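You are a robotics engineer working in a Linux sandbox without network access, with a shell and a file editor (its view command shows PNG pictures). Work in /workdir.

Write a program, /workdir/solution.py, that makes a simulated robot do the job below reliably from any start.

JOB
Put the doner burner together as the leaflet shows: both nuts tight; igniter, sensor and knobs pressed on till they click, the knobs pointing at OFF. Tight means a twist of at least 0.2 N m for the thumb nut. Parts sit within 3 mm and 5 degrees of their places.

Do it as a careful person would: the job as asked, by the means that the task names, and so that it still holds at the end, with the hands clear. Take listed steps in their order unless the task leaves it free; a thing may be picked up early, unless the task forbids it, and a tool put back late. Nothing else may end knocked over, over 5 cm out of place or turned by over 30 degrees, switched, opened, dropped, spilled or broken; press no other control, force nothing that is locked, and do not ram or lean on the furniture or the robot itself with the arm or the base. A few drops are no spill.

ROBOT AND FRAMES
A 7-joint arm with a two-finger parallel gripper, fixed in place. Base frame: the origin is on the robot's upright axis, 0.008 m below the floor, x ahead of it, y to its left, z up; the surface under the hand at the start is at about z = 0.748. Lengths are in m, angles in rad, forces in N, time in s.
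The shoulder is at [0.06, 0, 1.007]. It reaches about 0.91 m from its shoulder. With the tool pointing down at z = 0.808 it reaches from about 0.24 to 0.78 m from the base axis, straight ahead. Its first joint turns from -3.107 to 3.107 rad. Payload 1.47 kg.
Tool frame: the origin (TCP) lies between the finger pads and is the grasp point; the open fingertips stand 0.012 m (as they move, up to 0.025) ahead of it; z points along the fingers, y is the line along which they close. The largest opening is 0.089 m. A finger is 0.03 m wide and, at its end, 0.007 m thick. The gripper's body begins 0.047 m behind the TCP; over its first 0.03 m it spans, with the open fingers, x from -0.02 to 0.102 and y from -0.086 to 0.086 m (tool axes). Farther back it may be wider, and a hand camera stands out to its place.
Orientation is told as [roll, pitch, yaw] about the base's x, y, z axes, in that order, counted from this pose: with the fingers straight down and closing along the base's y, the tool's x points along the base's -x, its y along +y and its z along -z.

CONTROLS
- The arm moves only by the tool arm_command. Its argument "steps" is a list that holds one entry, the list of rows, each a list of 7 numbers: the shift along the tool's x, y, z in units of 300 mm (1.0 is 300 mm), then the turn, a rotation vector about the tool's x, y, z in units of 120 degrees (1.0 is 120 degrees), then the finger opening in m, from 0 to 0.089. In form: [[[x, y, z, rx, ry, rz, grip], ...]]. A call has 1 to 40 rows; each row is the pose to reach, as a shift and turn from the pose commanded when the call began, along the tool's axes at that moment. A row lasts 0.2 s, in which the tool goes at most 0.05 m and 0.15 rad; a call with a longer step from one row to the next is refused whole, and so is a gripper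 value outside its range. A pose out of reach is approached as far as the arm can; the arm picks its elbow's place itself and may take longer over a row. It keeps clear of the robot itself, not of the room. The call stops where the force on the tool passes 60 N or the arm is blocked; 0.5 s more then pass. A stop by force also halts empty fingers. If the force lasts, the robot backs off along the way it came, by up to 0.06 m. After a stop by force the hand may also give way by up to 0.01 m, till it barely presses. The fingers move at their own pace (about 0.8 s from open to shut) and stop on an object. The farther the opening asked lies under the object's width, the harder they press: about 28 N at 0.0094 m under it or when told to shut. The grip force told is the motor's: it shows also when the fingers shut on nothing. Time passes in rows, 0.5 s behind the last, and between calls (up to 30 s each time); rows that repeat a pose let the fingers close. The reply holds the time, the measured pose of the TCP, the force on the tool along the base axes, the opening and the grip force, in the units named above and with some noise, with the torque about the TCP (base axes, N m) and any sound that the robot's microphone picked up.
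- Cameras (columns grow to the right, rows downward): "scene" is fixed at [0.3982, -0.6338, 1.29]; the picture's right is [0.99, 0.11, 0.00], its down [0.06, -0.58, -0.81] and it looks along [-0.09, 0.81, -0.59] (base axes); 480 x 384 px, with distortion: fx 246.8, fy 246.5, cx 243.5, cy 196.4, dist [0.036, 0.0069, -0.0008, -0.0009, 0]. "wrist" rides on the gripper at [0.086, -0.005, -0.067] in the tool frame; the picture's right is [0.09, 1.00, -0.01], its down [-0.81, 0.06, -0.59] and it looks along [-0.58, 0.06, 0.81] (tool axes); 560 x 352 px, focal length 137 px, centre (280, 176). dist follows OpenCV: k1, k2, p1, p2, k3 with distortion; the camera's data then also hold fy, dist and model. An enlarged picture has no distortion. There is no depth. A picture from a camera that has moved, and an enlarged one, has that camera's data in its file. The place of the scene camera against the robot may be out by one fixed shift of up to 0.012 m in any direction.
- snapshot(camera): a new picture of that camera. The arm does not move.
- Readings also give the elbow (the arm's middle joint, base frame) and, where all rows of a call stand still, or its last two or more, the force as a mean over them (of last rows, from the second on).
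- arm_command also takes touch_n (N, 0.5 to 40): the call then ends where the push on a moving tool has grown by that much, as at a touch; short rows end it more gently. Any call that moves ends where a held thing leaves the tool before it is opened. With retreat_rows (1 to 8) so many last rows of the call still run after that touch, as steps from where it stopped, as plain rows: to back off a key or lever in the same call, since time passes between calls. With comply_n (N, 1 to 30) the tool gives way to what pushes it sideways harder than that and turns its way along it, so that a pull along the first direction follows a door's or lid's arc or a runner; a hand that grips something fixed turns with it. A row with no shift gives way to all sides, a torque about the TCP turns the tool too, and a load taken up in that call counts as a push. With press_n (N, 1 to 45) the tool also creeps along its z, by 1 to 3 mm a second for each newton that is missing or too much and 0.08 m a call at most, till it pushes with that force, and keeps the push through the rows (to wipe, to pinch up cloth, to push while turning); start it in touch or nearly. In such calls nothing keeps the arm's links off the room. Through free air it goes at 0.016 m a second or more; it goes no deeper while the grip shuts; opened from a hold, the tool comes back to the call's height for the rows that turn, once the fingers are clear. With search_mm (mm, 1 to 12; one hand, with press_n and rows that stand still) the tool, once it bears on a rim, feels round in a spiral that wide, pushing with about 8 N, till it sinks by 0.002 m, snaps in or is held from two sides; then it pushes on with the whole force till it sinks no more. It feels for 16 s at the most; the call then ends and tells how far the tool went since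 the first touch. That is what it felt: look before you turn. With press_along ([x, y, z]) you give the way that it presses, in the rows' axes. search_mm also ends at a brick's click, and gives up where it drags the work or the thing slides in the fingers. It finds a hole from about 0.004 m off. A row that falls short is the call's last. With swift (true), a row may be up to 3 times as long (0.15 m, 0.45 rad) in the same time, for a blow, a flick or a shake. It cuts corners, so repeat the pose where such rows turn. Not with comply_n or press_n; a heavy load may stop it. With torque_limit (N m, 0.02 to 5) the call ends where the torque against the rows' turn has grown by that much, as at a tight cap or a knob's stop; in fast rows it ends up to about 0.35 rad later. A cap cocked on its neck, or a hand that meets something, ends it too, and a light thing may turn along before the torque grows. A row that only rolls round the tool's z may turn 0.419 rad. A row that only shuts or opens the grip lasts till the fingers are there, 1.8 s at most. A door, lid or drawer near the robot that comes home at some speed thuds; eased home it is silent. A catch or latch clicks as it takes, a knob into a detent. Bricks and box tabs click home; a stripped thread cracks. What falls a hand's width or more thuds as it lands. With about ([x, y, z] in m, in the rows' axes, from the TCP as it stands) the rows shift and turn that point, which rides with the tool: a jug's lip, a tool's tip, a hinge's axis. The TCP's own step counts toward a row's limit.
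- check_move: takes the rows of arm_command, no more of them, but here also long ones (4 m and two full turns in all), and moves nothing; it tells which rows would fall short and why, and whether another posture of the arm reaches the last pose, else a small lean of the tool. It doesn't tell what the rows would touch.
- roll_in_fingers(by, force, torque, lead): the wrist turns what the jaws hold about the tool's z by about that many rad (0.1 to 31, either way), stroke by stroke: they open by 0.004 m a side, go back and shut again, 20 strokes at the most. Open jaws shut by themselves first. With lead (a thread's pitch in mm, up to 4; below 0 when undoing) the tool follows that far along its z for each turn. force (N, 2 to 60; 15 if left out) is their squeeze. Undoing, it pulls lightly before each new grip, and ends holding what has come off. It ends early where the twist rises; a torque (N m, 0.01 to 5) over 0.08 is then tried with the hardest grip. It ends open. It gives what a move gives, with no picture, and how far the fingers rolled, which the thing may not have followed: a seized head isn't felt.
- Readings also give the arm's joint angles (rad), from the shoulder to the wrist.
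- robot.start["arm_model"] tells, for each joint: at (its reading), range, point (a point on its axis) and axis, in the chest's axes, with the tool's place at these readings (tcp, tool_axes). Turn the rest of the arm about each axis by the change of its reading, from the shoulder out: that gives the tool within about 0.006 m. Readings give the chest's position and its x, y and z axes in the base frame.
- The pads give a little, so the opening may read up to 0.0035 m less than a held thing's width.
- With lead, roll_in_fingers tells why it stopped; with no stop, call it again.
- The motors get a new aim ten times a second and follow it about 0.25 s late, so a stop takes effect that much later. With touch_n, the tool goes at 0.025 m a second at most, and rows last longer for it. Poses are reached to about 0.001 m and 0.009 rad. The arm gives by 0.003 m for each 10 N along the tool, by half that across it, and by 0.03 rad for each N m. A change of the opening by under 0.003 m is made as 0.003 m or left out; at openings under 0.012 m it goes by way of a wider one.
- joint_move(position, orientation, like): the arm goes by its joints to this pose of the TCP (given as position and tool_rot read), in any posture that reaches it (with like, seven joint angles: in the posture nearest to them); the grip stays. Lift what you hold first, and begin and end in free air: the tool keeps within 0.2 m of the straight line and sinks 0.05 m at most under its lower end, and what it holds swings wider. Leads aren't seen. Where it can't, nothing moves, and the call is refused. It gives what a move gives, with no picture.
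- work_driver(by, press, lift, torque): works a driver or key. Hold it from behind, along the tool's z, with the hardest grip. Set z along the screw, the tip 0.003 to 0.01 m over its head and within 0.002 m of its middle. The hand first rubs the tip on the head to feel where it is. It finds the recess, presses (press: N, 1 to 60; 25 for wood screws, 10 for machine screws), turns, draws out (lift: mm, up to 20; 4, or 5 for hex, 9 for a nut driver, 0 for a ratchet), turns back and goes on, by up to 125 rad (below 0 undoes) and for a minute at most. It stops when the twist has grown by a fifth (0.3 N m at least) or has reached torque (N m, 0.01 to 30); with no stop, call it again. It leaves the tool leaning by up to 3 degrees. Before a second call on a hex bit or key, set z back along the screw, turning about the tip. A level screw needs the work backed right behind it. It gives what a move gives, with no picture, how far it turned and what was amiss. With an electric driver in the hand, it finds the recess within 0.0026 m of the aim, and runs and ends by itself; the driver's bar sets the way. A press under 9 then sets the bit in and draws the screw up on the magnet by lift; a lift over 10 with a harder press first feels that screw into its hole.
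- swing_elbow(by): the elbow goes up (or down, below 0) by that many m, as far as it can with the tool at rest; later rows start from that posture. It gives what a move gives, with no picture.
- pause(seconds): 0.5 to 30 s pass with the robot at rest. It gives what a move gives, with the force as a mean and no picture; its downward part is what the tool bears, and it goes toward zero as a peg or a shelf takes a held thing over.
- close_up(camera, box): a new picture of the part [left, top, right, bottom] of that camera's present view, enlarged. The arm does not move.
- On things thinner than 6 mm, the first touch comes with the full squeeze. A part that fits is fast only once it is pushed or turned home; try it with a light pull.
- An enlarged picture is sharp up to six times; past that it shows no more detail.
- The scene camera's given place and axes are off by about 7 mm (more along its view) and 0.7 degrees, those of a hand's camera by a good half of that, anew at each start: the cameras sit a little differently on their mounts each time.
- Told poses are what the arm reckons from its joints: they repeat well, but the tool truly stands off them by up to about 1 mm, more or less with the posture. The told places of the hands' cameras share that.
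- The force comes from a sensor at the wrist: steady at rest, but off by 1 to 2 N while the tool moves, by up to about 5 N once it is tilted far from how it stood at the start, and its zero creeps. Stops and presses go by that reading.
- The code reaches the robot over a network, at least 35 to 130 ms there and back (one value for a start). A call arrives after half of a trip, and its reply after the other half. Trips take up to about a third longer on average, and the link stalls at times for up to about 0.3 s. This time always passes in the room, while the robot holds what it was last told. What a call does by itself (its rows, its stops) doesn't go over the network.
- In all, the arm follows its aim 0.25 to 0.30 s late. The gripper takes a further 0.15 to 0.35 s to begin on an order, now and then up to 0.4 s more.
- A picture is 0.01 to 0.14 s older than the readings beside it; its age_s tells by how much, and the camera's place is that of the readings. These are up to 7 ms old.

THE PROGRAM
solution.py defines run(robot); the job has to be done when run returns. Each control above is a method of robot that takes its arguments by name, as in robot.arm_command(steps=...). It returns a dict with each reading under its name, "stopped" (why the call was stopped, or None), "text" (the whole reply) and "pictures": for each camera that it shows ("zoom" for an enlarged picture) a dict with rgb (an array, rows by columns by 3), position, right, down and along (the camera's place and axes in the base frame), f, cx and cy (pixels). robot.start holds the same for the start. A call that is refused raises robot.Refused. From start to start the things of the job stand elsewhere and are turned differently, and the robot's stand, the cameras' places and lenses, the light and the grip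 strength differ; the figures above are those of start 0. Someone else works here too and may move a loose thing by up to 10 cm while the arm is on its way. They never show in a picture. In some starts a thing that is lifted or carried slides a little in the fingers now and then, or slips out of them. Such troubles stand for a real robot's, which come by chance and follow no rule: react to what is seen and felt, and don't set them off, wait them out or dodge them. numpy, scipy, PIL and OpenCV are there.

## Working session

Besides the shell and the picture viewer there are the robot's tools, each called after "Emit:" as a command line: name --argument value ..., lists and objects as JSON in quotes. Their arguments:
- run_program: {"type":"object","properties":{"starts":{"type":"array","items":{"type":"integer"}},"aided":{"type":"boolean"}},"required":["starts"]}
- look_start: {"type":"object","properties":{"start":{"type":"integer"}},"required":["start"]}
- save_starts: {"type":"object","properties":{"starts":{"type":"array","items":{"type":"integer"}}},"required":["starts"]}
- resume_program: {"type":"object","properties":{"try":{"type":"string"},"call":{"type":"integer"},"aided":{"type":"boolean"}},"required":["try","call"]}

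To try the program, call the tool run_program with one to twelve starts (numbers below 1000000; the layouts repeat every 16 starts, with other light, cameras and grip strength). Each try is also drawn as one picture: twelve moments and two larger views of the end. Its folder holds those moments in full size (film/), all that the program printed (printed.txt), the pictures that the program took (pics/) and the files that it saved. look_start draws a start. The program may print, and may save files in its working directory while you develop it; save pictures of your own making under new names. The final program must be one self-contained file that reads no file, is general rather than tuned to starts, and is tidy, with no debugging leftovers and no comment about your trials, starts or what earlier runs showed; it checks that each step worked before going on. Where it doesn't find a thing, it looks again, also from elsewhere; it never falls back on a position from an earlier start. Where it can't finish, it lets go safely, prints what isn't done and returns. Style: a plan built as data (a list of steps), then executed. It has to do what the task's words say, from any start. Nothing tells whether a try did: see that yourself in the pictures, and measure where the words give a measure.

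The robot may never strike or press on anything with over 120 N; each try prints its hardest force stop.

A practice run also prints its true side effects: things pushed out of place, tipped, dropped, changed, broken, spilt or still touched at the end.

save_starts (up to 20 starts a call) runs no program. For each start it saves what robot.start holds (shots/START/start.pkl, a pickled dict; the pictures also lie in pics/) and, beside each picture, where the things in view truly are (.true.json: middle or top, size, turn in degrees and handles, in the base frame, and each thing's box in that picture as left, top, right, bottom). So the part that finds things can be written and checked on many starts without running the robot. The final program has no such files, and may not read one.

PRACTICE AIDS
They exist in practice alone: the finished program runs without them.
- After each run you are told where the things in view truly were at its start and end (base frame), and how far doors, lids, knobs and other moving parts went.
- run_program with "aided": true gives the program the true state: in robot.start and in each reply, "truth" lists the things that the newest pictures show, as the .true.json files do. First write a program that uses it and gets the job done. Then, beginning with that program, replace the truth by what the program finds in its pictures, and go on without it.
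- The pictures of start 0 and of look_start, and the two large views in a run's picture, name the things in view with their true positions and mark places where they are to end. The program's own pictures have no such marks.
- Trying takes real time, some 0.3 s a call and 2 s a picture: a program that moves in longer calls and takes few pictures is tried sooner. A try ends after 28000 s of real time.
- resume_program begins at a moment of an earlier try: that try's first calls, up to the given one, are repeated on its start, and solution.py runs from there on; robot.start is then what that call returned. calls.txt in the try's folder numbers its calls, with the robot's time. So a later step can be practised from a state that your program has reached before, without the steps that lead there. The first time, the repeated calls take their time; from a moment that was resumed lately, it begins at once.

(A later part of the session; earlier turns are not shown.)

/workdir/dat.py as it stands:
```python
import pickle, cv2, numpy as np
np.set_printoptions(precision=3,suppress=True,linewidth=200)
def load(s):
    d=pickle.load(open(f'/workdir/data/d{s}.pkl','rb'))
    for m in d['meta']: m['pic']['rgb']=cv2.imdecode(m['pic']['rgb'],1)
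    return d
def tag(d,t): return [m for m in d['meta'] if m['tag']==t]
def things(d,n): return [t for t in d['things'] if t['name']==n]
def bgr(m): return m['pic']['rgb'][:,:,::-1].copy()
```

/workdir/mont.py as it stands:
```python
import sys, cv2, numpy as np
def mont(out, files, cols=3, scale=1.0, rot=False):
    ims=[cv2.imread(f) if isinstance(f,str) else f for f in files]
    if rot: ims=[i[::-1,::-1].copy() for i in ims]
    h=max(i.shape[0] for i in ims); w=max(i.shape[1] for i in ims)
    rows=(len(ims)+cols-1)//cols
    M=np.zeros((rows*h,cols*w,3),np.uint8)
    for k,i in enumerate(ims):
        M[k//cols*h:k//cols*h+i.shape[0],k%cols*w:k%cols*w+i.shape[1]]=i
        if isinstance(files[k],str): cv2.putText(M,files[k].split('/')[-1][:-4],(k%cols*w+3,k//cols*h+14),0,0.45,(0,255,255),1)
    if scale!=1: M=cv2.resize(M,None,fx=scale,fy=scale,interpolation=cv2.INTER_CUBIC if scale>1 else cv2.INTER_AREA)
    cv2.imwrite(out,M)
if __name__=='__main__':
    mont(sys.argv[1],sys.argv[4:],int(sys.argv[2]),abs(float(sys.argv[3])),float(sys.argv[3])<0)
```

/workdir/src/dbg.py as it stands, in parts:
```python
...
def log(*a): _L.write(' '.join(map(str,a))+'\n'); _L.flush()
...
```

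```bash
cd /workdir; cat ll; cat lib.py; ls; ls runs 2>/dev/null | tail; ls tries 2>/dev/null | tail
```

```text
#!/bin/sh
# newest log, squeezed
d=$(ls -d /workdir/runs/* | tail -1); echo $d; sed 's/  */ /g; s/; the commanded pose.*//; s/the force on the tool changed by as much as was asked/TOUCH/' $d/log.txt | grep -v "TRUE burner case" | cut -c1-${1:-300}
"""offline helpers: exec source pieces, draw overlays"""
import sys, glob, time, json
from dat import *
from mont import mont
for _f in sorted(glob.glob('/workdir/src/[a-y]_*.py')): exec(compile(open(_f).read(),_f,'exec'))
def draw(view,bodies,others=(),k=2,crop=None,found=False):
    im=cv2.resize(np.clip(view.rgb,0,255).astype('u1')[:,:,::-1],None,fx=k,fy=k,interpolation=cv2.INTER_CUBIC).copy()
    for b in bodies:
        e=find_edges(view,b,0.8*MM,[o for o in others if o is not b])
        for p,w in zip(e.pixels,e.weights):
            x,y=np.round((p+0.5)*k-0.5).astype(int); im[y:y+1+(k>1),x:x+1+(k>1)]=(0,255,0) if w>0.4 else (0,0,255)
    if crop:
        c=((view.project(bodies[0].middle)+0.5)*k).astype(int); h=int(crop/view.pixel_size(bodies[0].middle)*k/2)
        im=cv2.getRectSubPix(im,(2*h,2*h),(float(c[0]),float(c[1])))
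    return im
def sq(im,n): return cv2.resize(im,(n,n),interpolation=cv2.INTER_AREA if im.shape[0]>n else cv2.INTER_CUBIC)
from scipy.spatial import cKDTree
def _all(shape,eye): return np.vstack([shape.fixed,shape.marks]+[e for s in shape.solids for e in s.contour(eye,shape.step)])[:,:3]
def dims_step(make,D,free,groups,window,spread):
    """groups: list of (views, body); one Gauss-Newton step of shape dims, eliminating each group's pose (spread: 7 or 13 with mount)"""
    base=make(D); pert=[make({**D,k:D[k]+1e-4}) for k in free]
    H=np.eye(len(free))*1e-2; g=np.zeros(len(free)); n=len(spread)
    for views,b in groups:
        b=replace(b,shape=base); Js=[];Es=[];Ws=[]
        for v in views:
            e=find_edges(v,b,window*MM)
            if len(e.local)==0: continue
            eye=b.into(v.pose.p); A=_all(base,eye); idx=cKDTree(A).query(e.local)[1]
            r=edge_errors(v,b,e); J=[]
            for sh in pert:
                B=_all(sh,eye)
                loc=B[idx] if len(B)==len(A) else e.local
                J.append((edge_errors(v,b,replace(e,local=loc))-r)/1e-4)
            for d in np.eye(13)[:n]*1e-6:
                J.append((edge_errors(v,displaced(b,d),e,v.pose*Pose(d[7:10],turn(d[10:])))-r)/1e-6)
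            tol=np.maximum(0.3*window*MM,0.4*e.sizes)
            Js.append(np.array(J).T);Es.append(r);Ws.append(e.weights/(1+(r/tol)**2)/(3*tol)**2)
        J=np.vstack(Js);r=np.concatenate(Es);w=np.concatenate(Ws)
        A=(J.T*w)@J; a=J.T@(w*r); m=len(free)
        C=A[m:,m:]+np.diag(1/np.maximum(spread,1e-9)**2)
        H+=A[:m,:m]-A[:m,m:]@np.linalg.solve(C,A[m:,:m]); g+=a[:m]-A[:m,m:]@np.linalg.solve(C,a[m:])
    st=-np.linalg.solve(H,g)
    return {**D,**{k:D[k]+1.3*s for k,s in zip(free,st)}}
def showD(D): print({k:round(float(v),2) for k,v in D.items()})

def calib(s):
    c=pickle.load(open('/workdir/tmp/cal.pkl','rb'))[s]; return Pose(c[0],c[1])
def true_body(kind,shape,t,sc):
    return Body(kind,shape,Pose(np.array([*t['centre'][:2],t['foot_top_z'][0]]),turn_z(np.radians(t['yaw']))),sc)

def rundir(s): return sorted(glob.glob(f'/workdir/runs/*_start{s}'))[-1] if isinstance(s,int) else '/workdir/runs/'+s
def views_of(s,mount=None):
    out=[]
    with open(rundir(s)+'/views.pkl','rb') as f:
        while True:
            try: d=pickle.load(f)
            except EOFError: return out
            R=d['R']; v=View(dict(rgb=cv2.imdecode(d['png'],1),f=d['f'],cx=d['c'][0],cy=d['c'][1],position=d['p'],right=R[:,0],down=R[:,1],along=R[:,2]),mount or Pose(*d['mount']),[hand(Pose(*d['tool']),d['w'],False)])
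            v.n,v.by,v.t,v.truth,v.tool,v.w=d['n'],d['by'],d['t'],d['truth'],Pose(*d['tool']),d['w']; out.append(v)
NAMES={'burner tile':'tile','spacer':'spacer','thumb nut':'nut','gas knob':'knob','spark igniter':'igniter','flame sensor':'sensor','parts board':'board','burner guard':'guard','guard rest':'rest','burner case':'case','burner leaflet':'leaflet'}
def truths(V): return list({(t['name'],*t['centre']):t for v in V for t in v.truth or []}.values())
def mosaic(V,z,cell=0.002,bodies=()):
    global tones
    old=tones; tones=lambda v,b:cv2.GaussianBlur(v.rgb,(0,0),b); S=Sheet(V,z,cell); tones=old
    im=S.tones[:,:,::-1].astype('u1').copy()
    for b in bodies:
        if b is None: continue
        ij=np.round((b.cloud-S.points[0,0])[:,1::-1]/cell).astype('i4'); cv2.polylines(im,[cv2.convexHull(ij)],True,(0,255,0))
    return im[::-1,::-1].copy()
def img(v): return v.rgb[:,:,::-1].astype('u1')
build.py
dat.py
data
lib.py
ll
mont.py
pics
runs
shots
solution.py
src
start0
tmp
008_start8
008_start9
009_start0
010_start0
011_start0
012_start0
013_start17
013_start21
014_start21
015_start21
```

View /workdir/start0/pics/000_scene.png

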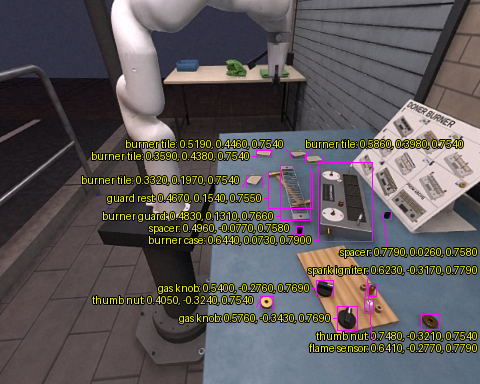

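Emit:
run_program --starts '[0,1,2,3,4,6,7,8]' --aided true

```text
start 0: the program ran to its end; ended at 1229 s after 691 calls; force stops 0; side effects: none; picture: runs/016_start0/film.png
truly, at the start (base frame, m): burner case middle [0.644, 0.073, 0.79], turned -98.0 degrees; burner tile middle [0.332, 0.197, 0.754], turned 71.0 degrees; burner tile middle [0.359, 0.438, 0.754], turned -8.0 degrees; burner tile middle [0.586, 0.398, 0.754], turned -162.0 degrees; burner tile middle [0.519, 0.446, 0.754], turned 31.0 degrees; burner guard middle [0.483, 0.131, 0.766], turned -83.0 degrees; spacer middle [0.496, -0.077, 0.758], turned -118.0 degrees; spacer middle [0.779, 0.026, 0.758], turned 4.0 degrees; thumb nut middle [0.748, -0.321, 0.754], turned 58.0 degrees; gas knob middle [0.54, -0.276, 0.769], turned -105.0 degrees; spark igniter middle [0.623, -0.317, 0.779], turned -154.0 degrees; thumb nut middle [0.405, -0.324, 0.754], turned -178.0 degrees; gas knob middle [0.576, -0.343, 0.769], turned -19.0 degrees; flame sensor middle [0.641, -0.277, 0.779], turned -18.0 degrees; guard rest middle [0.467, 0.154, 0.755], turned -66.0 degrees
truly, at the end (base frame, m): burner case middle [0.643, 0.073, 0.79], turned -98.0 degrees; burner tile middle [0.683, 0.113, 0.796], turned 82.0 degrees; burner tile middle [0.664, -0.02, 0.796], turned -98.0 degrees; burner tile middle [0.674, 0.047, 0.796], turned 82.0 degrees; burner guard middle [0.678, 0.08, 0.814], turned -98.0 degrees; spacer middle [0.657, -0.073, 0.8], turned -119.0 degrees; gas knob middle [0.594, -0.029, 0.808], turned -98.0 degrees; thumb nut middle [0.656, -0.073, 0.825], turned -81.0 degrees; gas knob middle [0.627, 0.206, 0.808], turned -98.0 degrees; flame sensor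 middle [0.626, 0.019, 0.815], turned -27.0 degrees; parts board middle [0.585, -0.248, 0.758], turned -71.0 degrees; guard rest middle [0.467, 0.154, 0.755], turned -66.0 degrees; burner leaflet middle [0.882, 0.184, 0.883], turned -79.0 degrees

start 1: the program ran to its end; ended at 1434 s after 828 calls; force stops 0; side effects: none; picture: runs/016_start1/film.png
truly, at the start (base frame, m): burner case middle [0.653, 0.353, 0.779], turned -88.0 degrees; burner tile middle [0.37, 0.539, 0.743], turned 109.0 degrees; burner tile middle [0.25, 0.558, 0.743], turned -46.0 degrees; burner tile middle [0.461, 0.592, 0.743], turned -130.0 degrees; burner tile middle [0.284, 0.317, 0.743], turned 132.0 degrees; burner guard middle [0.498, 0.238, 0.755], turned -85.0 degrees; spacer middle [0.449, 0.097, 0.747], turned 6.0 degrees; spacer middle [0.428, 0.137, 0.747], turned -36.0 degrees; thumb nut middle [0.495, -0.123, 0.743], turned 59.0 degrees; gas knob middle [0.581, -0.068, 0.757], turned -107.0 degrees; spark igniter middle [0.678, -0.118, 0.768], turned -22.0 degrees; thumb nut middle [0.751, 0.019, 0.743], turned -85.0 degrees; gas knob middle [0.737, -0.086, 0.75], turned -21.0 degrees; flame sensor middle [0.658, -0.076, 0.768], turned -64.0 degrees; parts board middle [0.614, -0.089, 0.747], turned -59.0 degrees
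truly, at the end (base frame, m): burner case middle [0.653, 0.353, 0.779], turned -88.0 degrees; burner tile middle [0.684, 0.399, 0.784], turned 93.0 degrees; burner tile middle [0.69, 0.267, 0.784], turned -87.0 degrees; burner tile middle [0.687, 0.333, 0.784], turned 93.0 degrees; burner guard middle [0.685, 0.365, 0.802], turned -87.0 degrees; spacer middle [0.692, 0.213, 0.788], turned -103.0 degrees; gas knob middle [0.614, 0.479, 0.796], turned -87.0 degrees; thumb nut middle [0.692, 0.213, 0.813], turned -106.0 degrees; gas knob middle [0.624, 0.245, 0.796], turned -87.0 degrees; flame sensor middle [0.646, 0.298, 0.803], turned -22.0 degrees; guard rest middle [0.511, 0.247, 0.744], turned -78.0 degrees; burner leaflet middle [0.92, 0.239, 0.88], turned -73.0 degrees; parts board middle [0.614, -0.089, 0.747], turned -59.0 degrees

start 2: the program ran to its end; ended at 263 s after 123 calls; force stops 0; side effects: none; picture: runs/016_start2/film.png
truly, at the start (base frame, m): burner case middle [0.676, -0.073, 0.786], turned -114.0 degrees; burner tile middle [0.801, 0.21, 0.745], turned -75.0 degrees; burner tile middle [0.682, 0.259, 0.745], turned 68.0 degrees; burner tile middle [0.454, 0.054, 0.745], turned 118.0 degrees; burner tile middle [0.408, 0.22, 0.745], turned 2.0 degrees; burner guard middle [0.52, 0.03, 0.756], turned 66.0 degrees; spacer middle [0.494, -0.58, 0.75], turned 85.0 degrees; spacer middle [0.417, -0.151, 0.75], turned -106.0 degrees; thumb nut middle [0.485, -0.456, 0.754], turned 28.0 degrees; gas knob middle [0.429, -0.358, 0.761], turned 130.0 degrees; spark igniter middle [0.538, -0.398, 0.773], turned 173.0 degrees; thumb nut middle [0.63, -0.338, 0.745], turned 138.0 degrees; gas knob middle [0.273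, -0.366, 0.753], turned -113.0 degrees; flame sensor middle [0.53, -0.459, 0.773], turned -173.0 degrees; guard rest middle [0.54, 0.021, 0.745], turned -109.0 degrees
truly, at the end (base frame, m): burner case middle [0.676, -0.073, 0.786], turned -114.0 degrees; burner tile middle [0.801, 0.21, 0.745], turned -75.0 degrees; burner tile middle [0.682, 0.259, 0.745], turned 68.0 degrees; burner tile middle [0.454, 0.054, 0.745], turned 118.0 degrees; burner tile middle [0.408, 0.22, 0.745], turned 2.0 degrees; burner guard middle [0.52, 0.03, 0.756], turned 66.0 degrees; spacer middle [0.494, -0.58, 0.75], turned 85.0 degrees; spacer middle [0.417, -0.151, 0.75], turned -106.0 degrees; thumb nut middle [0.485, -0.456, 0.754], turned 28.0 degrees; gas knob middle [0.429, -0.358, 0.761], turned 130.0 degrees; spark igniter middle [0.538, -0.398, 0.773], turned 173.0 degrees; thumb nut middle [0.63, -0.338, 0.745], turned 138.0 degrees; gas knob middle [0.273, -0.366, 0.753], turned -113.0 degrees; guard rest middle [0.54, 0.021, 0.745], turned -109.0 degrees; burner leaflet middle [0.908, -0.129, 0.879], turned -107.0 degrees

start 3: the program ran to its end; ended at 541 s after 338 calls; force stops 0; side effects: st guard is still touched; picture: runs/016_start3/film.png
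truly, at the start (base frame, m): burner case middle [0.673, -0.03, 0.794], turned -86.0 degrees; burner tile middle [0.684, 0.238, 0.755], turned 22.0 degrees; burner tile middle [0.324, 0.369, 0.755], turned 171.0 degrees; burner tile middle [0.426, 0.393, 0.755], turned -137.0 degrees; burner tile middle [0.514, 0.265, 0.755], turned -121.0 degrees; burner guard middle [0.413, -0.043, 0.766], turned 107.0 degrees; spacer middle [0.355, -0.281, 0.76], turned -52.0 degrees; spacer middle [0.591, -0.316, 0.768], turned -127.0 degrees; thumb nut middle [0.699, -0.525, 0.756], turned 103.0 degrees; gas knob middle [0.466, -0.349, 0.767], turned 177.0 degrees; spark igniter middle [0.613, -0.377, 0.782], turned 108.0 degrees; thumb nut middle [0.479, -0.249, 0.756], turned -1.0 degrees; gas knob middle [0.589, -0.424, 0.771], turned -57.0 degrees; flame sensor middle [0.629, -0.474, 0.782], turned -63.0 degrees; guard rest middle [0.435, -0.027, 0.756], turned -68.0 degrees
truly, at the end (base frame, m): burner case middle [0.671, -0.03, 0.794], turned -86.0 degrees; burner tile middle [0.698, 0.09, 0.799], turned 94.0 degrees; burner tile middle [0.708, -0.05, 0.799], turned 94.0 degrees; burner tile middle [0.703, 0.02, 0.799], turned 94.0 degrees; burner tile middle [0.714, -0.121, 0.799], turned 94.0 degrees; burner guard middle [0.706, -0.014, 0.865], turned 94.0 degrees; spacer middle [0.718, -0.178, 0.804], turned -97.0 degrees; spacer middle [0.694, 0.147, 0.804], turned 41.0 degrees; thumb nut middle [0.699, -0.525, 0.756], turned 103.0 degrees; gas knob middle [0.466, -0.349, 0.767], turned 177.0 degrees; spark igniter middle [0.655, 0.051, 0.819], turned -172.0 degrees; thumb nut middle [0.479, -0.249, 0.756], turned -1.0 degrees; gas knob middle [0.589, -0.424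, 0.771], turned -57.0 degrees; flame sensor middle [0.665, -0.089, 0.819], turned -27.0 degrees; burner leaflet middle [0.87, -0.003, 0.878], turned -88.0 degrees; guard rest middle [0.435, -0.027, 0.756], turned -68.0 degrees

start 4: the program ran to its end; ended at 637 s after 412 calls; force stops 0; side effects: none; picture: runs/016_start4/film.png
truly, at the start (base frame, m): burner case middle [0.678, 0.143, 0.788], turned -88.0 degrees; burner tile middle [0.71, 0.513, 0.75], turned -97.0 degrees; burner tile middle [0.426, 0.462, 0.75], turned -149.0 degrees; burner tile middle [0.568, 0.521, 0.75], turned -44.0 degrees; burner tile middle [0.345, 0.214, 0.75], turned -25.0 degrees; burner guard middle [0.498, 0.118, 0.759], turned 105.0 degrees; spacer middle [0.441, 0.007, 0.754], turned -97.0 degrees; spacer middle [0.366, -0.063, 0.754], turned -54.0 degrees; thumb nut middle [0.724, -0.133, 0.758], turned -93.0 degrees; gas knob middle [0.639, -0.244, 0.765], turned -57.0 degrees; spark igniter middle [0.64, -0.31, 0.777], turned -4.0 degrees; thumb nut middle [0.43, -0.144, 0.75], turned 124.0 degrees; gas knob middle [0.556, -0.414, 0.757], turned -156.0 degrees; flame sensor middle [0.689, -0.231, 0.777], turned 18.0 degrees; guard rest middle [0.521, 0.13, 0.75], turned -77.0 degrees
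truly, at the end (base frame, m): burner case middle [0.678, 0.143, 0.788], turned -88.0 degrees; burner tile middle [0.717, 0.052, 0.794], turned 92.0 degrees; burner tile middle [0.711, 0.192, 0.794], turned -88.0 degrees; burner tile middle [0.713, 0.122, 0.794], turned 92.0 degrees; burner tile middle [0.708, 0.263, 0.794], turned 92.0 degrees; burner guard middle [0.713, 0.156, 0.814], turned 92.0 degrees; spacer middle [0.719, -0.007, 0.798], turned -127.0 degrees; thumb nut middle [0.724, -0.133, 0.758], turned -93.0 degrees; gas knob middle [0.639, -0.244, 0.765], turned -57.0 degrees; spark igniter middle [0.664, 0.225, 0.814], turned 47.0 degrees; thumb nut middle [0.43, -0.144, 0.75], turned 124.0 degrees; gas knob middle [0.556, -0.414, 0.757], turned -156.0 degrees; flame sensor middle [0.67, 0.084, 0.814], turned 37.0 degrees; guard rest middle [0.521, 0.131, 0.75], turned -77.0 degrees; burner leaflet middle [0.944, 0.074, 0.886], turned -90.0 degrees; parts board middle [0.641, -0.208, 0.754], turned -102.0 degrees

start 6: the program ran to its end; ended at 1277 s after 741 calls; force stops 0; side effects: none; picture: runs/016_start6/film.png
truly, at the start (base frame, m): burner case middle [0.678, 0.138, 0.793], turned -80.0 degrees; burner tile middle [0.605, 0.526, 0.753], turned 151.0 degrees; burner tile middle [0.594, 0.443, 0.753], turned -33.0 degrees; burner tile middle [0.513, 0.38, 0.753], turned -2.0 degrees; burner tile middle [0.378, 0.187, 0.753], turned -12.0 degrees; burner guard middle [0.474, 0.124, 0.764], turned 87.0 degrees; spacer middle [0.493, -0.129, 0.766], turned -79.0 degrees; spacer middle [0.74, -0.291, 0.757], turned -171.0 degrees; thumb nut middle [0.482, -0.213, 0.761], turned -171.0 degrees; gas knob middle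 [0.548, -0.21, 0.769], turned 32.0 degrees; spark igniter middle [0.625, -0.23, 0.781], turned 138.0 degrees; thumb nut middle [0.322, -0.283, 0.753], turned 114.0 degrees; gas knob middle [0.581, -0.324, 0.769], turned -35.0 degrees; flame sensor middle [0.61, -0.303, 0.781], turned 61.0 degrees; guard rest middle [0.487, 0.114, 0.753], turned -80.0 degrees; parts board middle [0.566, -0.227, 0.757], turned -73.0 degrees
truly, at the end (base frame, m): burner case middle [0.678, 0.138, 0.793], turned -80.0 degrees; burner tile middle [0.693, 0.265, 0.799], turned -80.0 degrees; burner tile middle [0.719, 0.12, 0.799], turned -80.0 degrees; burner tile middle [0.706, 0.192, 0.799], turned 100.0 degrees; burner tile middle [0.732, 0.048, 0.799], turned -80.0 degrees; burner guard middle [0.713, 0.157, 0.819], turned 100.0 degrees; thumb nut middle [0.683, 0.323, 0.83], turned -151.0 degrees; gas knob middle [0.616, 0.272, 0.812], turned 100.0 degrees; spark igniter middle [0.653, 0.22, 0.82], turned 171.0 degrees; gas knob middle [0.581, -0.324, 0.769], turned -35.0 degrees; flame sensor middle [0.679, 0.076, 0.82], turned 43.0 degrees; guard rest middle [0.487, 0.114, 0.753], turned -80.0 degrees; burner leaflet middle [0.913, 0.234, 0.888], turned -82.0 degrees

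start 7: the program ran to its end; ended at 1367 s after 774 calls; force stops 0; side effects: none; picture: runs/016_start7/film.png
truly, at the start (base frame, m): burner case middle [0.656, 0.205, 0.791], turned -84.0 degrees; burner tile middle [0.473, 0.682, 0.754], turned 43.0 degrees; burner tile middle [0.709, 0.5, 0.754], turned -161.0 degrees; burner tile middle [0.31, 0.418, 0.754], turned -37.0 degrees; burner tile middle [0.547, 0.479, 0.754], turned -9.0 degrees; burner guard middle [0.507, 0.182, 0.767], turned -91.0 degrees; thumb nut middle [0.408, -0.204, 0.755], turned 69.0 degrees; gas knob middle [0.492, -0.183, 0.761], turned -140.0 degrees; spark igniter middle [0.671, -0.195, 0.78], turned 10.0 degrees; thumb nut middle [0.42, 0.116, 0.755], turned 6.0 degrees; gas knob middle [0.64, -0.231, 0.769], turned -50.0 degrees; flame sensor middle [0.713, -0.215, 0.78], turned 79.0 degrees; parts board middle [0.62, -0.175, 0.759], turned -65.0 degrees
truly, at the end (base frame, m): burner case middle [0.656, 0.205, 0.791], turned -84.0 degrees; burner tile middle [0.699, 0.12, 0.796], turned 97.0 degrees; burner tile middle [0.691, 0.188, 0.796], turned -84.0 degrees; burner tile middle [0.676, 0.32, 0.796], turned -84.0 degrees; burner tile middle [0.684, 0.254, 0.796], turned 97.0 degrees; burner guard middle [0.687, 0.221, 0.815], turned -84.0 degrees; spacer middle [0.705, 0.067, 0.801], turned 142.0 degrees; thumb nut middle [0.67, 0.374, 0.825], turned -29.0 degrees; gas knob middle [0.634, 0.094, 0.808], turned -84.0 degrees; thumb nut middle [0.705, 0.067, 0.825], turned -165.0 degrees; gas knob middle [0.607, 0.331, 0.808], turned -84.0 degrees; flame sensor middle [0.652, 0.149, 0.815], turned 115.0 degrees; guard rest middle [0.499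, 0.172, 0.756], turned -69.0 degrees; burner leaflet middle [0.895, 0.182, 0.891], turned -76.0 degrees; parts board middle [0.62, -0.168, 0.759], turned -64.0 degrees

start 8: the program ran to its end; ended at 1532 s after 871 calls; force stops 0; side effects: none; picture: runs/016_start8/film.png
truly, at the start (base frame, m): burner case middle [0.725, 0.194, 0.792], turned -73.0 degrees; burner tile middle [0.438, 0.471, 0.755], turned -44.0 degrees; burner tile middle [0.682, 0.459, 0.755], turned -125.0 degrees; burner tile middle [0.344, 0.226, 0.755], turned 30.0 degrees; burner tile middle [0.467, 0.629, 0.755], turned 122.0 degrees; burner guard middle [0.517, 0.262, 0.766], turned -96.0 degrees; spacer middle [0.523, -0.252, 0.76], turned 158.0 degrees; spacer middle [0.62, -0.015, 0.76], turned -13.0 degrees; thumb nut middle [0.744, -0.092, 0.764], turned -104.0 degrees; gas knob middle [0.55, -0.112, 0.763], turned -166.0 degrees; spark igniter middle [0.717, -0.154, 0.781], turned -49.0 degrees; thumb nut middle [0.835, -0.109, 0.756], turned -124.0 degrees; gas knob middle [0.627, -0.259, 0.77], turned 16.0 degrees; flame sensor middle [0.753, -0.22, 0.781], turned 95.0 degrees; guard rest middle [0.537, 0.266, 0.756], turned -86.0 degrees
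truly, at the end (base frame, m): burner case middle [0.725, 0.194, 0.792], turned -73.0 degrees; burner tile middle [0.764, 0.183, 0.798], turned 107.0 degrees; burner tile middle [0.744, 0.248, 0.798], turned -74.0 degrees; burner tile middle [0.725, 0.313, 0.798], turned 107.0 degrees; burner tile middle [0.783, 0.119, 0.798], turned -73.0 degrees; burner guard middle [0.754, 0.214, 0.817], turned -74.0 degrees; spacer middle [0.798, 0.065, 0.802], turned 163.0 degrees; thumb nut middle [0.709, 0.365, 0.827], turned -160.0 degrees; gas knob middle [0.723, 0.08, 0.81], turned -74.0 degrees; thumb nut middle [0.798, 0.065, 0.827], turned 168.0 degrees; gas knob middle [0.654, 0.311, 0.81], turned -74.0 degrees; flame sensor middle [0.731, 0.138, 0.817], turned 126.0 degrees; parts board middle [0.689, -0.153, 0.76], turned -85.0 degrees; burner leaflet middle [0.94, 0.252, 0.873], turned -78.0 degrees; guard rest middle [0.538, 0.266, 0.756], turned -86.0 degrees
```

```bash
cd /workdir && cat > sm <<'EOF'
#!/bin/sh
# summary of a run number
for d in /workdir/runs/$1_start*; do echo "== $d $(grep -c STEP $d/log.txt) steps"; grep -E "PRINT|CRASH|SETDOWN|Error|line [0-9]+" $d/log.txt | cut -c1-220; grep TWIST $d/log.txt | awk '{printf "%s%s%s ", $2, substr($3,2,1), substr($4,1,1)} END {print ""}'; done
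EOF
chmod +x sm; ./sm 016
```

```text
== /workdir/runs/016_start0 15 steps
PRINT tile 1: the fingers met something on their way to the tile
PRINT tile 1: the fingers met something on their way to the tile
0.21TT 0.24TT 0.27TT 0.3TT 0.33TT 0.36FF 0.21TT 0.24TT 0.27TT 0.3TT 0.33FF 
== /workdir/runs/016_start1 16 steps
PRINT tile 2: the fingers did not get hold of the tile
PRINT guard: the guard is no longer where it was
PRINT guard: the guard is no longer where it was
0.21TT 0.24TT 0.27TT 0.3TT 0.33TT 0.36TT 0.4TT 0.21TT 0.24TT 0.27TT 0.3TT 0.33TT 0.36TT 0.4TT 
== /workdir/runs/016_start2 6 steps
PRINT tile 1: there is no free spot on the table
PRINT tile 1: there is no free spot on the table
PRINT tile 1: there is no free spot on the table
PRINT tile 1: there is no free spot on the table
PRINT tile 1: there is no free spot on the table
PRINT tile 1: there is no free spot on the table
PRINT Stopped: it failed time and again. Not done: tile 1, tile 2, tile 3, tile 4, igniter, sensor, spacer 1, spacer 2, guard, nut 1, nut 2, knob 1, knob 2.

== /workdir/runs/016_start3 9 steps
PRINT guard: the guard does not go in
  SETDOWN guard
PRINT Stopped: there is no way to put the guard down. Not done: guard, nut 1, nut 2, knob 1, knob 2.

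== /workdir/runs/016_start4 14 steps
  SETDOWN tile
  SETDOWN tile
PRINT guard: the guard does not sit in its place
PRINT guard: the guard is no longer where it was
PRINT guard: the guard is no longer where it was
PRINT guard: the guard is no longer where it was
PRINT guard: the guard is no longer where it was
PRINT guard: the guard is no longer where it was
PRINT Stopped: it failed time and again. Not done: guard, nut 1, nut 2, knob 1, knob 2.

== /workdir/runs/016_start6 17 steps
  SETDOWN tile
PRINT knob 1: the knob does not sit in its place
PRINT knob 1: the knob did not click
PRINT knob 1: the knob did not click
PRINT knob 1: the knob did not click
PRINT knob 1: the knob did not click
PRINT knob 1: the knob did not click
PRINT Stopped: it failed time and again. Not done: knob 1, knob 2.
0.21TT 0.24TT 0.27TT 0.3TT 0.33TT 0.36TT 0.4TF 0.21TT 0.24TT 0.27TT 0.3TT 0.33TF 0.36TT 0.4TT 
== /workdir/runs/016_start7 14 steps
  SETDOWN tile
PRINT tile 4: the tile does not sit in its place
0.21TT 0.24TT 0.27TT 0.3TT 0.33TF 0.36TT 0.4FT 0.21TT 0.24TT 0.27TT 0.3TT 0.33TT 0.36TT 0.4TT 
== /workdir/runs/016_start8 14 steps
PRINT nut 1: the fingers did not get hold of the nut
0.21TT 0.24TT 0.27TT 0.3FT 0.33TT 0.36TF 0.4TF 0.21TT 0.24TT 0.27TT 0.3TT 0.33TT 0.36TT 0.4FT 
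```

```bash
cd /workdir && cat > ctx <<'EOF'
#!/bin/sh
# ctx RUN_START pattern before after [max]
sed 's/  */ /g' /workdir/runs/$1/log.txt | grep -m${5:-1} -B$3 -A$4 -E "$2" | cut -c1-${6:-230}
EOF
chmod +x ctx; ./ctx 016_start0 "PRINT" 12 1 2; echo; ./ctx 016_start1 "did not get hold" 12 12;  ./ctx 016_start1 "guard is no longer" 8 0 2
```

```text
 PICK tile[0.5858 0.3976 0.7534] yaw18 tilt0 lean0 roll0.3 play14
 t160.7 go<fly_over [0.5937 0.3784 0.8586] y-3.12 l0.01 q3 -1.61 q7 1.11 F [ 0.1 -0.2 -0.3] T [0.03 0.01 0. ] w56.8 0 out of reach, approached as far as the arm can: row 1 (row 1: joint 1 at its end (1 is at the shoulder); short b
 t161.6 raise_elbow<fly_over [0.5938 0.3783 0.8586] y-3.12 l0.01 q3 -1.61 q7 1.11 F [ 0.1 -0.2 -0.2] T [0.03 0.01 0. ] w56.8 0 out of reach, approached as far as the arm can: row 1
 match pick v[39] 0.92 tile[0.5857 0.3976 0.7534] yaw18 tilt0 TRUE d[0.3 0.4 0.6] yaw-162 tilt0
 t162.6 go<settle [0.5935 0.38 0.8497] y-3.08 l0.01 q3 -1.62 q7 1.08 F [ 0. 0.2 -0.3] T [-0.04 0.01 0. ] w56.8 0 out of reach, approached as far as the arm can: row 1 (row 1: joint 1 at its end (1 is at the shoulder); short by 0.0
 t163.4 go<settle [0.593 0.381 0.8421] y-3.05 l0.01 q3 -1.63 q7 1.06 F [ 0. -0.1 -0.4] T [ 0.01 -0.01 0. ] w56.8 0 out of reach, approached as far as the arm can: row 1 (row 1: joint 1 at its end (1 is at the shoulder); short by 0
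 t164.2 go<settle [0.5928 0.3823 0.8364] y-3.03 l0.01 q3 -1.64 q7 1.03 F [ 0.1 -0.1 0.2] T [0. 0.02 0.01] w56.8 0 out of reach, approached as far as the arm can: row 1 (row 1: joint 1 at its end (1 is at the shoulder); short by 0.
 t165.5 lower<pick [0.5927 0.3825 0.827 ] y-3.00 l0.01 q3 -1.62 q7 1.01 F [ 0.2 0.8 -0.2] T [-0.12 0.02 0. ] w56.8 0 out of reach, approached as far as the arm can: row 3 (row 3: joint 1 at its end (1 is at the shoulder); short by
 t166.5 lower<pick [0.5918 0.3835 0.8195] y-2.98 l0.02 q3 -1.59 q7 1.00 F [0.2 0. 0. ] T [-0.01 0.03 0. ] w56.8 0 out of reach, approached as far as the arm can: row 2 (row 2: joint 1 at its end (1 is at the shoulder); short by 0.
 t167.5 lower<pick [0.5922 0.3836 0.815 ] y-2.96 l0.01 q3 -1.60 q7 0.98 F [-0.1 -0.1 -0.1] T [ 0. -0.01 -0.01] w56.8 0 out of reach, approached as far as the arm can: row 2 (row 2: joint 1 at its end (1 is at the shoulder); short 
 t168.5 lower<pick [0.5919 0.3839 0.8104] y-2.95 l0.01 q3 -1.61 q7 0.97 F [ 0.2 -0.2 0. ] T [0.03 0.04 0. ] w56.8 0 out of reach, approached as far as the arm can: row 2 (row 2: joint 1 at its end (1 is at the shoulder); short by 
 t169.5 lower<pick [0.5919 0.3851 0.8056] y-2.93 l0.01 q3 -1.61 q7 0.96 F [-0.3 -0.1 -0.1] T [ 0. -0.04 0.01] w56.8 0 out of reach, approached as far as the arm can: row 2 (row 2: joint 1 at its end (1 is at the shoulder); short b
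PRINT tile 1: the fingers met something on their way to the tile
 t170.6 recover<carry_out [0.5917 0.3839 0.8235] y-2.93 l0.01 q3 -1.59 q7 0.96 F [-0.1 0.1 -0.5] T [-0.03 -0.02 0. ] w56.8 0 out of reach, approached as far as the arm can: row 2 (row 2: joint 1 at its end (1 is at the shoulder); 
--
 PICK tile[0.5187 0.4454 0.7534] yaw31 tilt0 lean0 roll0.2 play14
 t178.6 go<fly_over [0.5798 0.3914 0.8457] y-2.87 l0.02 q3 -1.60 q7 0.92 F [ 0.2 -0.1 -0.5] T [0.02 0.03 0. ] w56.8 0 out of reach, approached as far as the arm can: row 1 (row 1: joint 1 at its end (1 is at the shoulder); short b
 t179.6 raise_elbow<fly_over [0.5799 0.3914 0.8459] y-2.87 l0.02 q3 -1.60 q7 0.92 F [ 0.2 -0.1 -0.5] T [0.02 0.04 0. ] w56.8 0 out of reach, approached as far as the arm can: row 1
 match pick v[42] 0.88 tile[0.5184 0.4456 0.7534] yaw31 tilt0 TRUE d[0.6 0.4 0.6] yaw31 tilt0
 t180.6 go<settle [0.5764 0.3942 0.8416] y-2.85 l0.02 q3 -1.61 q7 0.91 F [-0.1 -0.3 -0.5] T [ 0.04 -0.01 0. ] w56.8 0 out of reach, approached as far as the arm can: row 1 (row 1: joint 1 at its end (1 is at the shoulder); short b
 t181.4 go<settle [0.5734 0.3965 0.8397] y-2.84 l0.02 q3 -1.61 q7 0.90 F [-0.2 -0.1 -0.4] T [ 0.02 -0.02 0. ] w56.8 0 out of reach, approached as far as the arm can: row 1 (row 1: joint 1 at its end (1 is at the shoulder); short b
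 t182.2 go<settle [0.5718 0.3974 0.837 ] y-2.83 l0.02 q3 -1.61 q7 0.90 F [ 0.1 -0.2 -0.6] T [0.02 0.01 0. ] w56.8 0 out of reach, approached as far as the arm can: row 1 (row 1: joint 1 at its end (1 is at the shoulder); short by 
 t183.2 lower<pick [0.5687 0.3997 0.8326] y-2.82 l0.02 q3 -1.61 q7 0.90 F [-0.1 0.2 -0.3] T [-0.04 -0.01 0.01] w56.8 0 out of reach, approached as far as the arm can: row 2 (row 2: joint 1 at its end (1 is at the shoulder); short 
 t184.2 lower<pick [0.5663 0.4015 0.8296] y-2.81 l0.02 q3 -1.62 q7 0.90 F [ 0.2 -0.1 -0.2] T [0.01 0.04 0. ] w56.8 0 out of reach, approached as far as the arm can: row 2 (row 2: joint 1 at its end (1 is at the shoulder); short by
 t185.3 lower<pick [0.5632 0.4034 0.8261] y-2.80 l0.02 q3 -1.62 q7 0.90 F [ 0. 0.1 -0.2] T [-0.02 0. 0. ] w56.8 0 out of reach, approached as far as the arm can: row 2 (row 2: joint 1 at its end (1 is at the shoulder); short by 0.
 t186.3 lower<pick [0.5616 0.4044 0.8227] y-2.79 l0.02 q3 -1.62 q7 0.89 F [ 0.2 -0.2 -0.3] T [0.02 0.03 0. ] w56.8 0 out of reach, approached as far as the arm can: row 2 (row 2: joint 1 at its end (1 is at the shoulder); short by
 t187.3 lower<pick [0.5592 0.4055 0.8197] y-2.78 l0.02 q3 -1.62 q7 0.89 F [-0.1 0.1 -0.4] T [-0.02 -0.02 0. ] w56.8 0 out of reach, approached as far as the arm can: row 2 (row 2: joint 1 at its end (1 is at the shoulder); short b
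PRINT tile 1: the fingers met something on their way to the tile
 t188.3 recover<carry_out [0.5597 0.4047 0.8361] y-2.78 l0.02 q3 -1.61 q7 0.88 F [ 0.1 0.1 -0.4] T [-0.03 0.02 0. ] w56.8 0 out of reach, approached as far as the arm can: row 2 (row 2: joint 1 at its end (1 is at the shoulder); s

 t213.4 go<fly_over [0.3688 0.547 0.8446] y-1.33 l0.01 q3 0.41 q7 -0.58 F [ 0.5 -0.1 0.1] T [0.02 0.07 0. ] w49.2 0
 match inspect v[48, 49] 0.88 tile[0.3697 0.5385 0.7426] yaw109 tilt0 TRUE d[0.3 0.5 0.4] yaw109 tilt0
 inspect tile[0.3698 0.5384 0.742 ] yaw109 tilt0 -> tile[0.3697 0.5383 0.742 ] yaw109 tilt0
 PICK tile[0.3697 0.5383 0.742 ] yaw109 tilt0 lean8 roll-0.9 play14
 t215.0 go<fly_over [0.3734 0.5444 0.8294] y-1.27 l0.14 q3 0.47 q7 -0.71 F [ 0.3 -0.5 0.2] T [0.06 0.04 0.01] w55.9 0
 match pick v[50] 0.92 tile[0.3701 0.5384 0.742 ] yaw109 tilt0 TRUE d[-0.1 0.6 1. ] yaw109 tilt0
 t216.3 go<settle [0.3729 0.5447 0.7778] y-1.27 l0.13 q3 0.44 q7 -0.69 F [ 0.2 -0.4 0.4] T [0.04 0.04 0.01] w55.9 0
 t217.1 go<settle [0.3712 0.5382 0.7816] y-1.25 l0.14 q3 0.45 q7 -0.72 F [ 0.4 -0.4 0.4] T [0.04 0.05 0.01] w55.9 0
 t217.9 go<settle [0.3709 0.5387 0.7827] y-1.24 l0.14 q3 0.46 q7 -0.73 F [ 0.6 -0.4 0.3] T [0.05 0.09 0.01] w55.9 0
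 t219.3 lower<pick [0.3711 0.5385 0.7668] y-1.24 l0.14 q3 0.45 q7 -0.73 F [ 0.3 -0.5 0.3] T [0.07 0.05 0.01] w55.9 0
 t220.9 grip<pick [0.3711 0.5385 0.7668] y-1.24 l0.14 q3 0.45 q7 -0.73 F [ 0.4 -0.5 0.3] T [0.07 0.05 0.01] w31.2 0
 t222.3 grip<pick [0.3711 0.5385 0.7668] y-1.24 l0.14 q3 0.45 q7 -0.73 F [ 0.4 -0.5 0.3] T [0.08 0.06 0.01] w55.9 0
PRINT tile 2: the fingers did not get hold of the tile
 t225.0 recover<carry_out [0.3713 0.5383 0.8747] y-1.24 l0.14 q3 0.52 q7 -0.76 F [ 0.3 -0.4 0.1] T [0.06 0.04 0.01] w55.9 0
STEP tile 2 cpu51
 t228.3 go<fly_over [0.3712 0.5436 0.849 ] y-2.89 l0.00 q3 0.15 q7 0.86 F [ 0. -0.1 0.1] T [0. 0. 0.01] w55.9 0
 t231.4 go<fly_over [0.3653 0.5397 0.8494] y-1.29 l0.00 q3 0.45 q7 -0.61 F [-0.2 0.3 0.2] T [-0.04 0. 0.01] w55.9 0
 match inspect v[51, 52] 0.19 tile[0.3734 0.5442 0.7424] yaw108 tilt2 TRUE d[ 18.6 -57.2 0.6] yaw108 tilt0
 inspect tile[0.3697 0.5383 0.742 ] yaw109 tilt0 -> None
 t233.4 go<fly_over [0.3627 0.5325 1.0565] y-2.10 l0.00 q3 0.35 q7 0.10 F [ 0.5 0. -0.6] T [-0.01 0.07 0.01] w55.9 0
 match take_stock v[53] 0.81 tile[0.3927 0.4863 0.742 ] yaw108 tilt0 TRUE d[-0.7 0.7 1. ] yaw108 tilt0
 t235.7 go<fly_over [0.394 0.4917 0.8502] y-2.97 l0.01 q3 0.18 q7 0.87 F [-0.1 0. 0.4] T [-0.01 -0.01 0.01] w56.4 0
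 t238.8 go<fly_over [0.3883 0.4866 0.8493] y-1.37 l0.00 q3 0.47 q7 -0.60 F [ 0.3 -0.3 0.4] T [0.04 0.05 0. ] w55.9 0
 match inspect v[54, 55] 0.85 tile[0.3918 0.4863 0.742 ] yaw108 tilt2 TRUE d[0.2 0.7 1. ] yaw108 tilt0
 match inspect v[54, 55] 0.85 tile[0.3918 0.4863 0.742 ] yaw108 tilt2 TRUE d[0.2 0.7 1. ] yaw108 tilt0
 t548.8 go<fly_over [0.5405 0.2271 0.9414] y2.84 l0.00 q3 -0.21 q7 0.71 F [-0.4 0.5 0. ] T [-0.06 -0.07 0. ] w23.5 0
 t552.7 go<fly_over [0.5055 0.2785 0.9422] y-1.84 l0.00 q3 0.01 q7 -0.74 F [0.1 0.2 0. ] T [-0.03 0.01 0.01] w23.5 0
 match inspect v[109, 110] 0.81 guard[0.4988 0.2373 0.7559] yaw96 tilt1 TRUE d[-0.8 0.7 -0.9] yaw-85 tilt0
 match inspect v[109, 110] 0.81 guard[0.4988 0.2373 0.7559] yaw96 tilt1 TRUE d[-0.8 0.7 -0.9] yaw-85 tilt0
 inspect guard[0.4987 0.2367 0.7556] yaw96 tilt1 -> guard[0.4988 0.2373 0.7559] yaw96 tilt1
 PICK guard[0.4988 0.2373 0.7559] yaw96 tilt1 lean4 roll-1.2 play14
 t554.5 go<fly_over [0.4983 0.2352 0.8317] y-1.47 l0.08 q3 0.04 q7 -1.27 F [0. 0.1 0.1] T [-0.03 -0.01 0.01] w66.5 0
 match pick v[111] 0.68 guard[0.4977 0.2424 0.7559] yaw96 tilt1 TRUE d[ 0.3 -4.4 -0.9] yaw-85 tilt0
PRINT guard: the guard is no longer where it was
--
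 t559.7 go<fly_over [0.5415 0.2272 0.9429] y2.84 l0.00 q3 -0.21 q7 0.70 F [ 0. 0.1 -0.3] T [-0.02 -0.01 0.01] w66.5 0
 t562.8 go<fly_over [0.5052 0.2787 0.9433] y-1.84 l0.01 q3 0.00 q7 -0.74 F [ 0. 0.2 -0.2] T [-0.03 -0.01 0.01] w66.5 0
 match inspect v[112, 113] 0.73 guard[0.4988 0.2372 0.7566] yaw96 tilt1 TRUE d[-0.8 0.8 -1.6] yaw-85 tilt0
 match inspect v[112, 113] 0.73 guard[0.4988 0.2372 0.7566] yaw96 tilt1 TRUE d[-0.8 0.8 -1.6] yaw-85 tilt0
 inspect guard[0.4988 0.2373 0.7559] yaw96 tilt1 -> guard[0.4988 0.2372 0.7566] yaw96 tilt1
 PICK guard[0.4988 0.2372 0.7566] yaw96 tilt1 lean4 roll-1.2 play14
 t564.5 go<fly_over [0.4978 0.2344 0.8309] y-1.46 l0.07 q3 0.04 q7 -1.26 F [-0.5 0. -0.3] T [ 0. -0.08 0. ] w66.5 0
 match pick v[114] 0.63 guard[0.4974 0.2435 0.7566] yaw96 tilt1 TRUE d[ 0.6 -5.5 -1.6] yaw-85 tilt0
PRINT guard: the guard is no longer where it was
```

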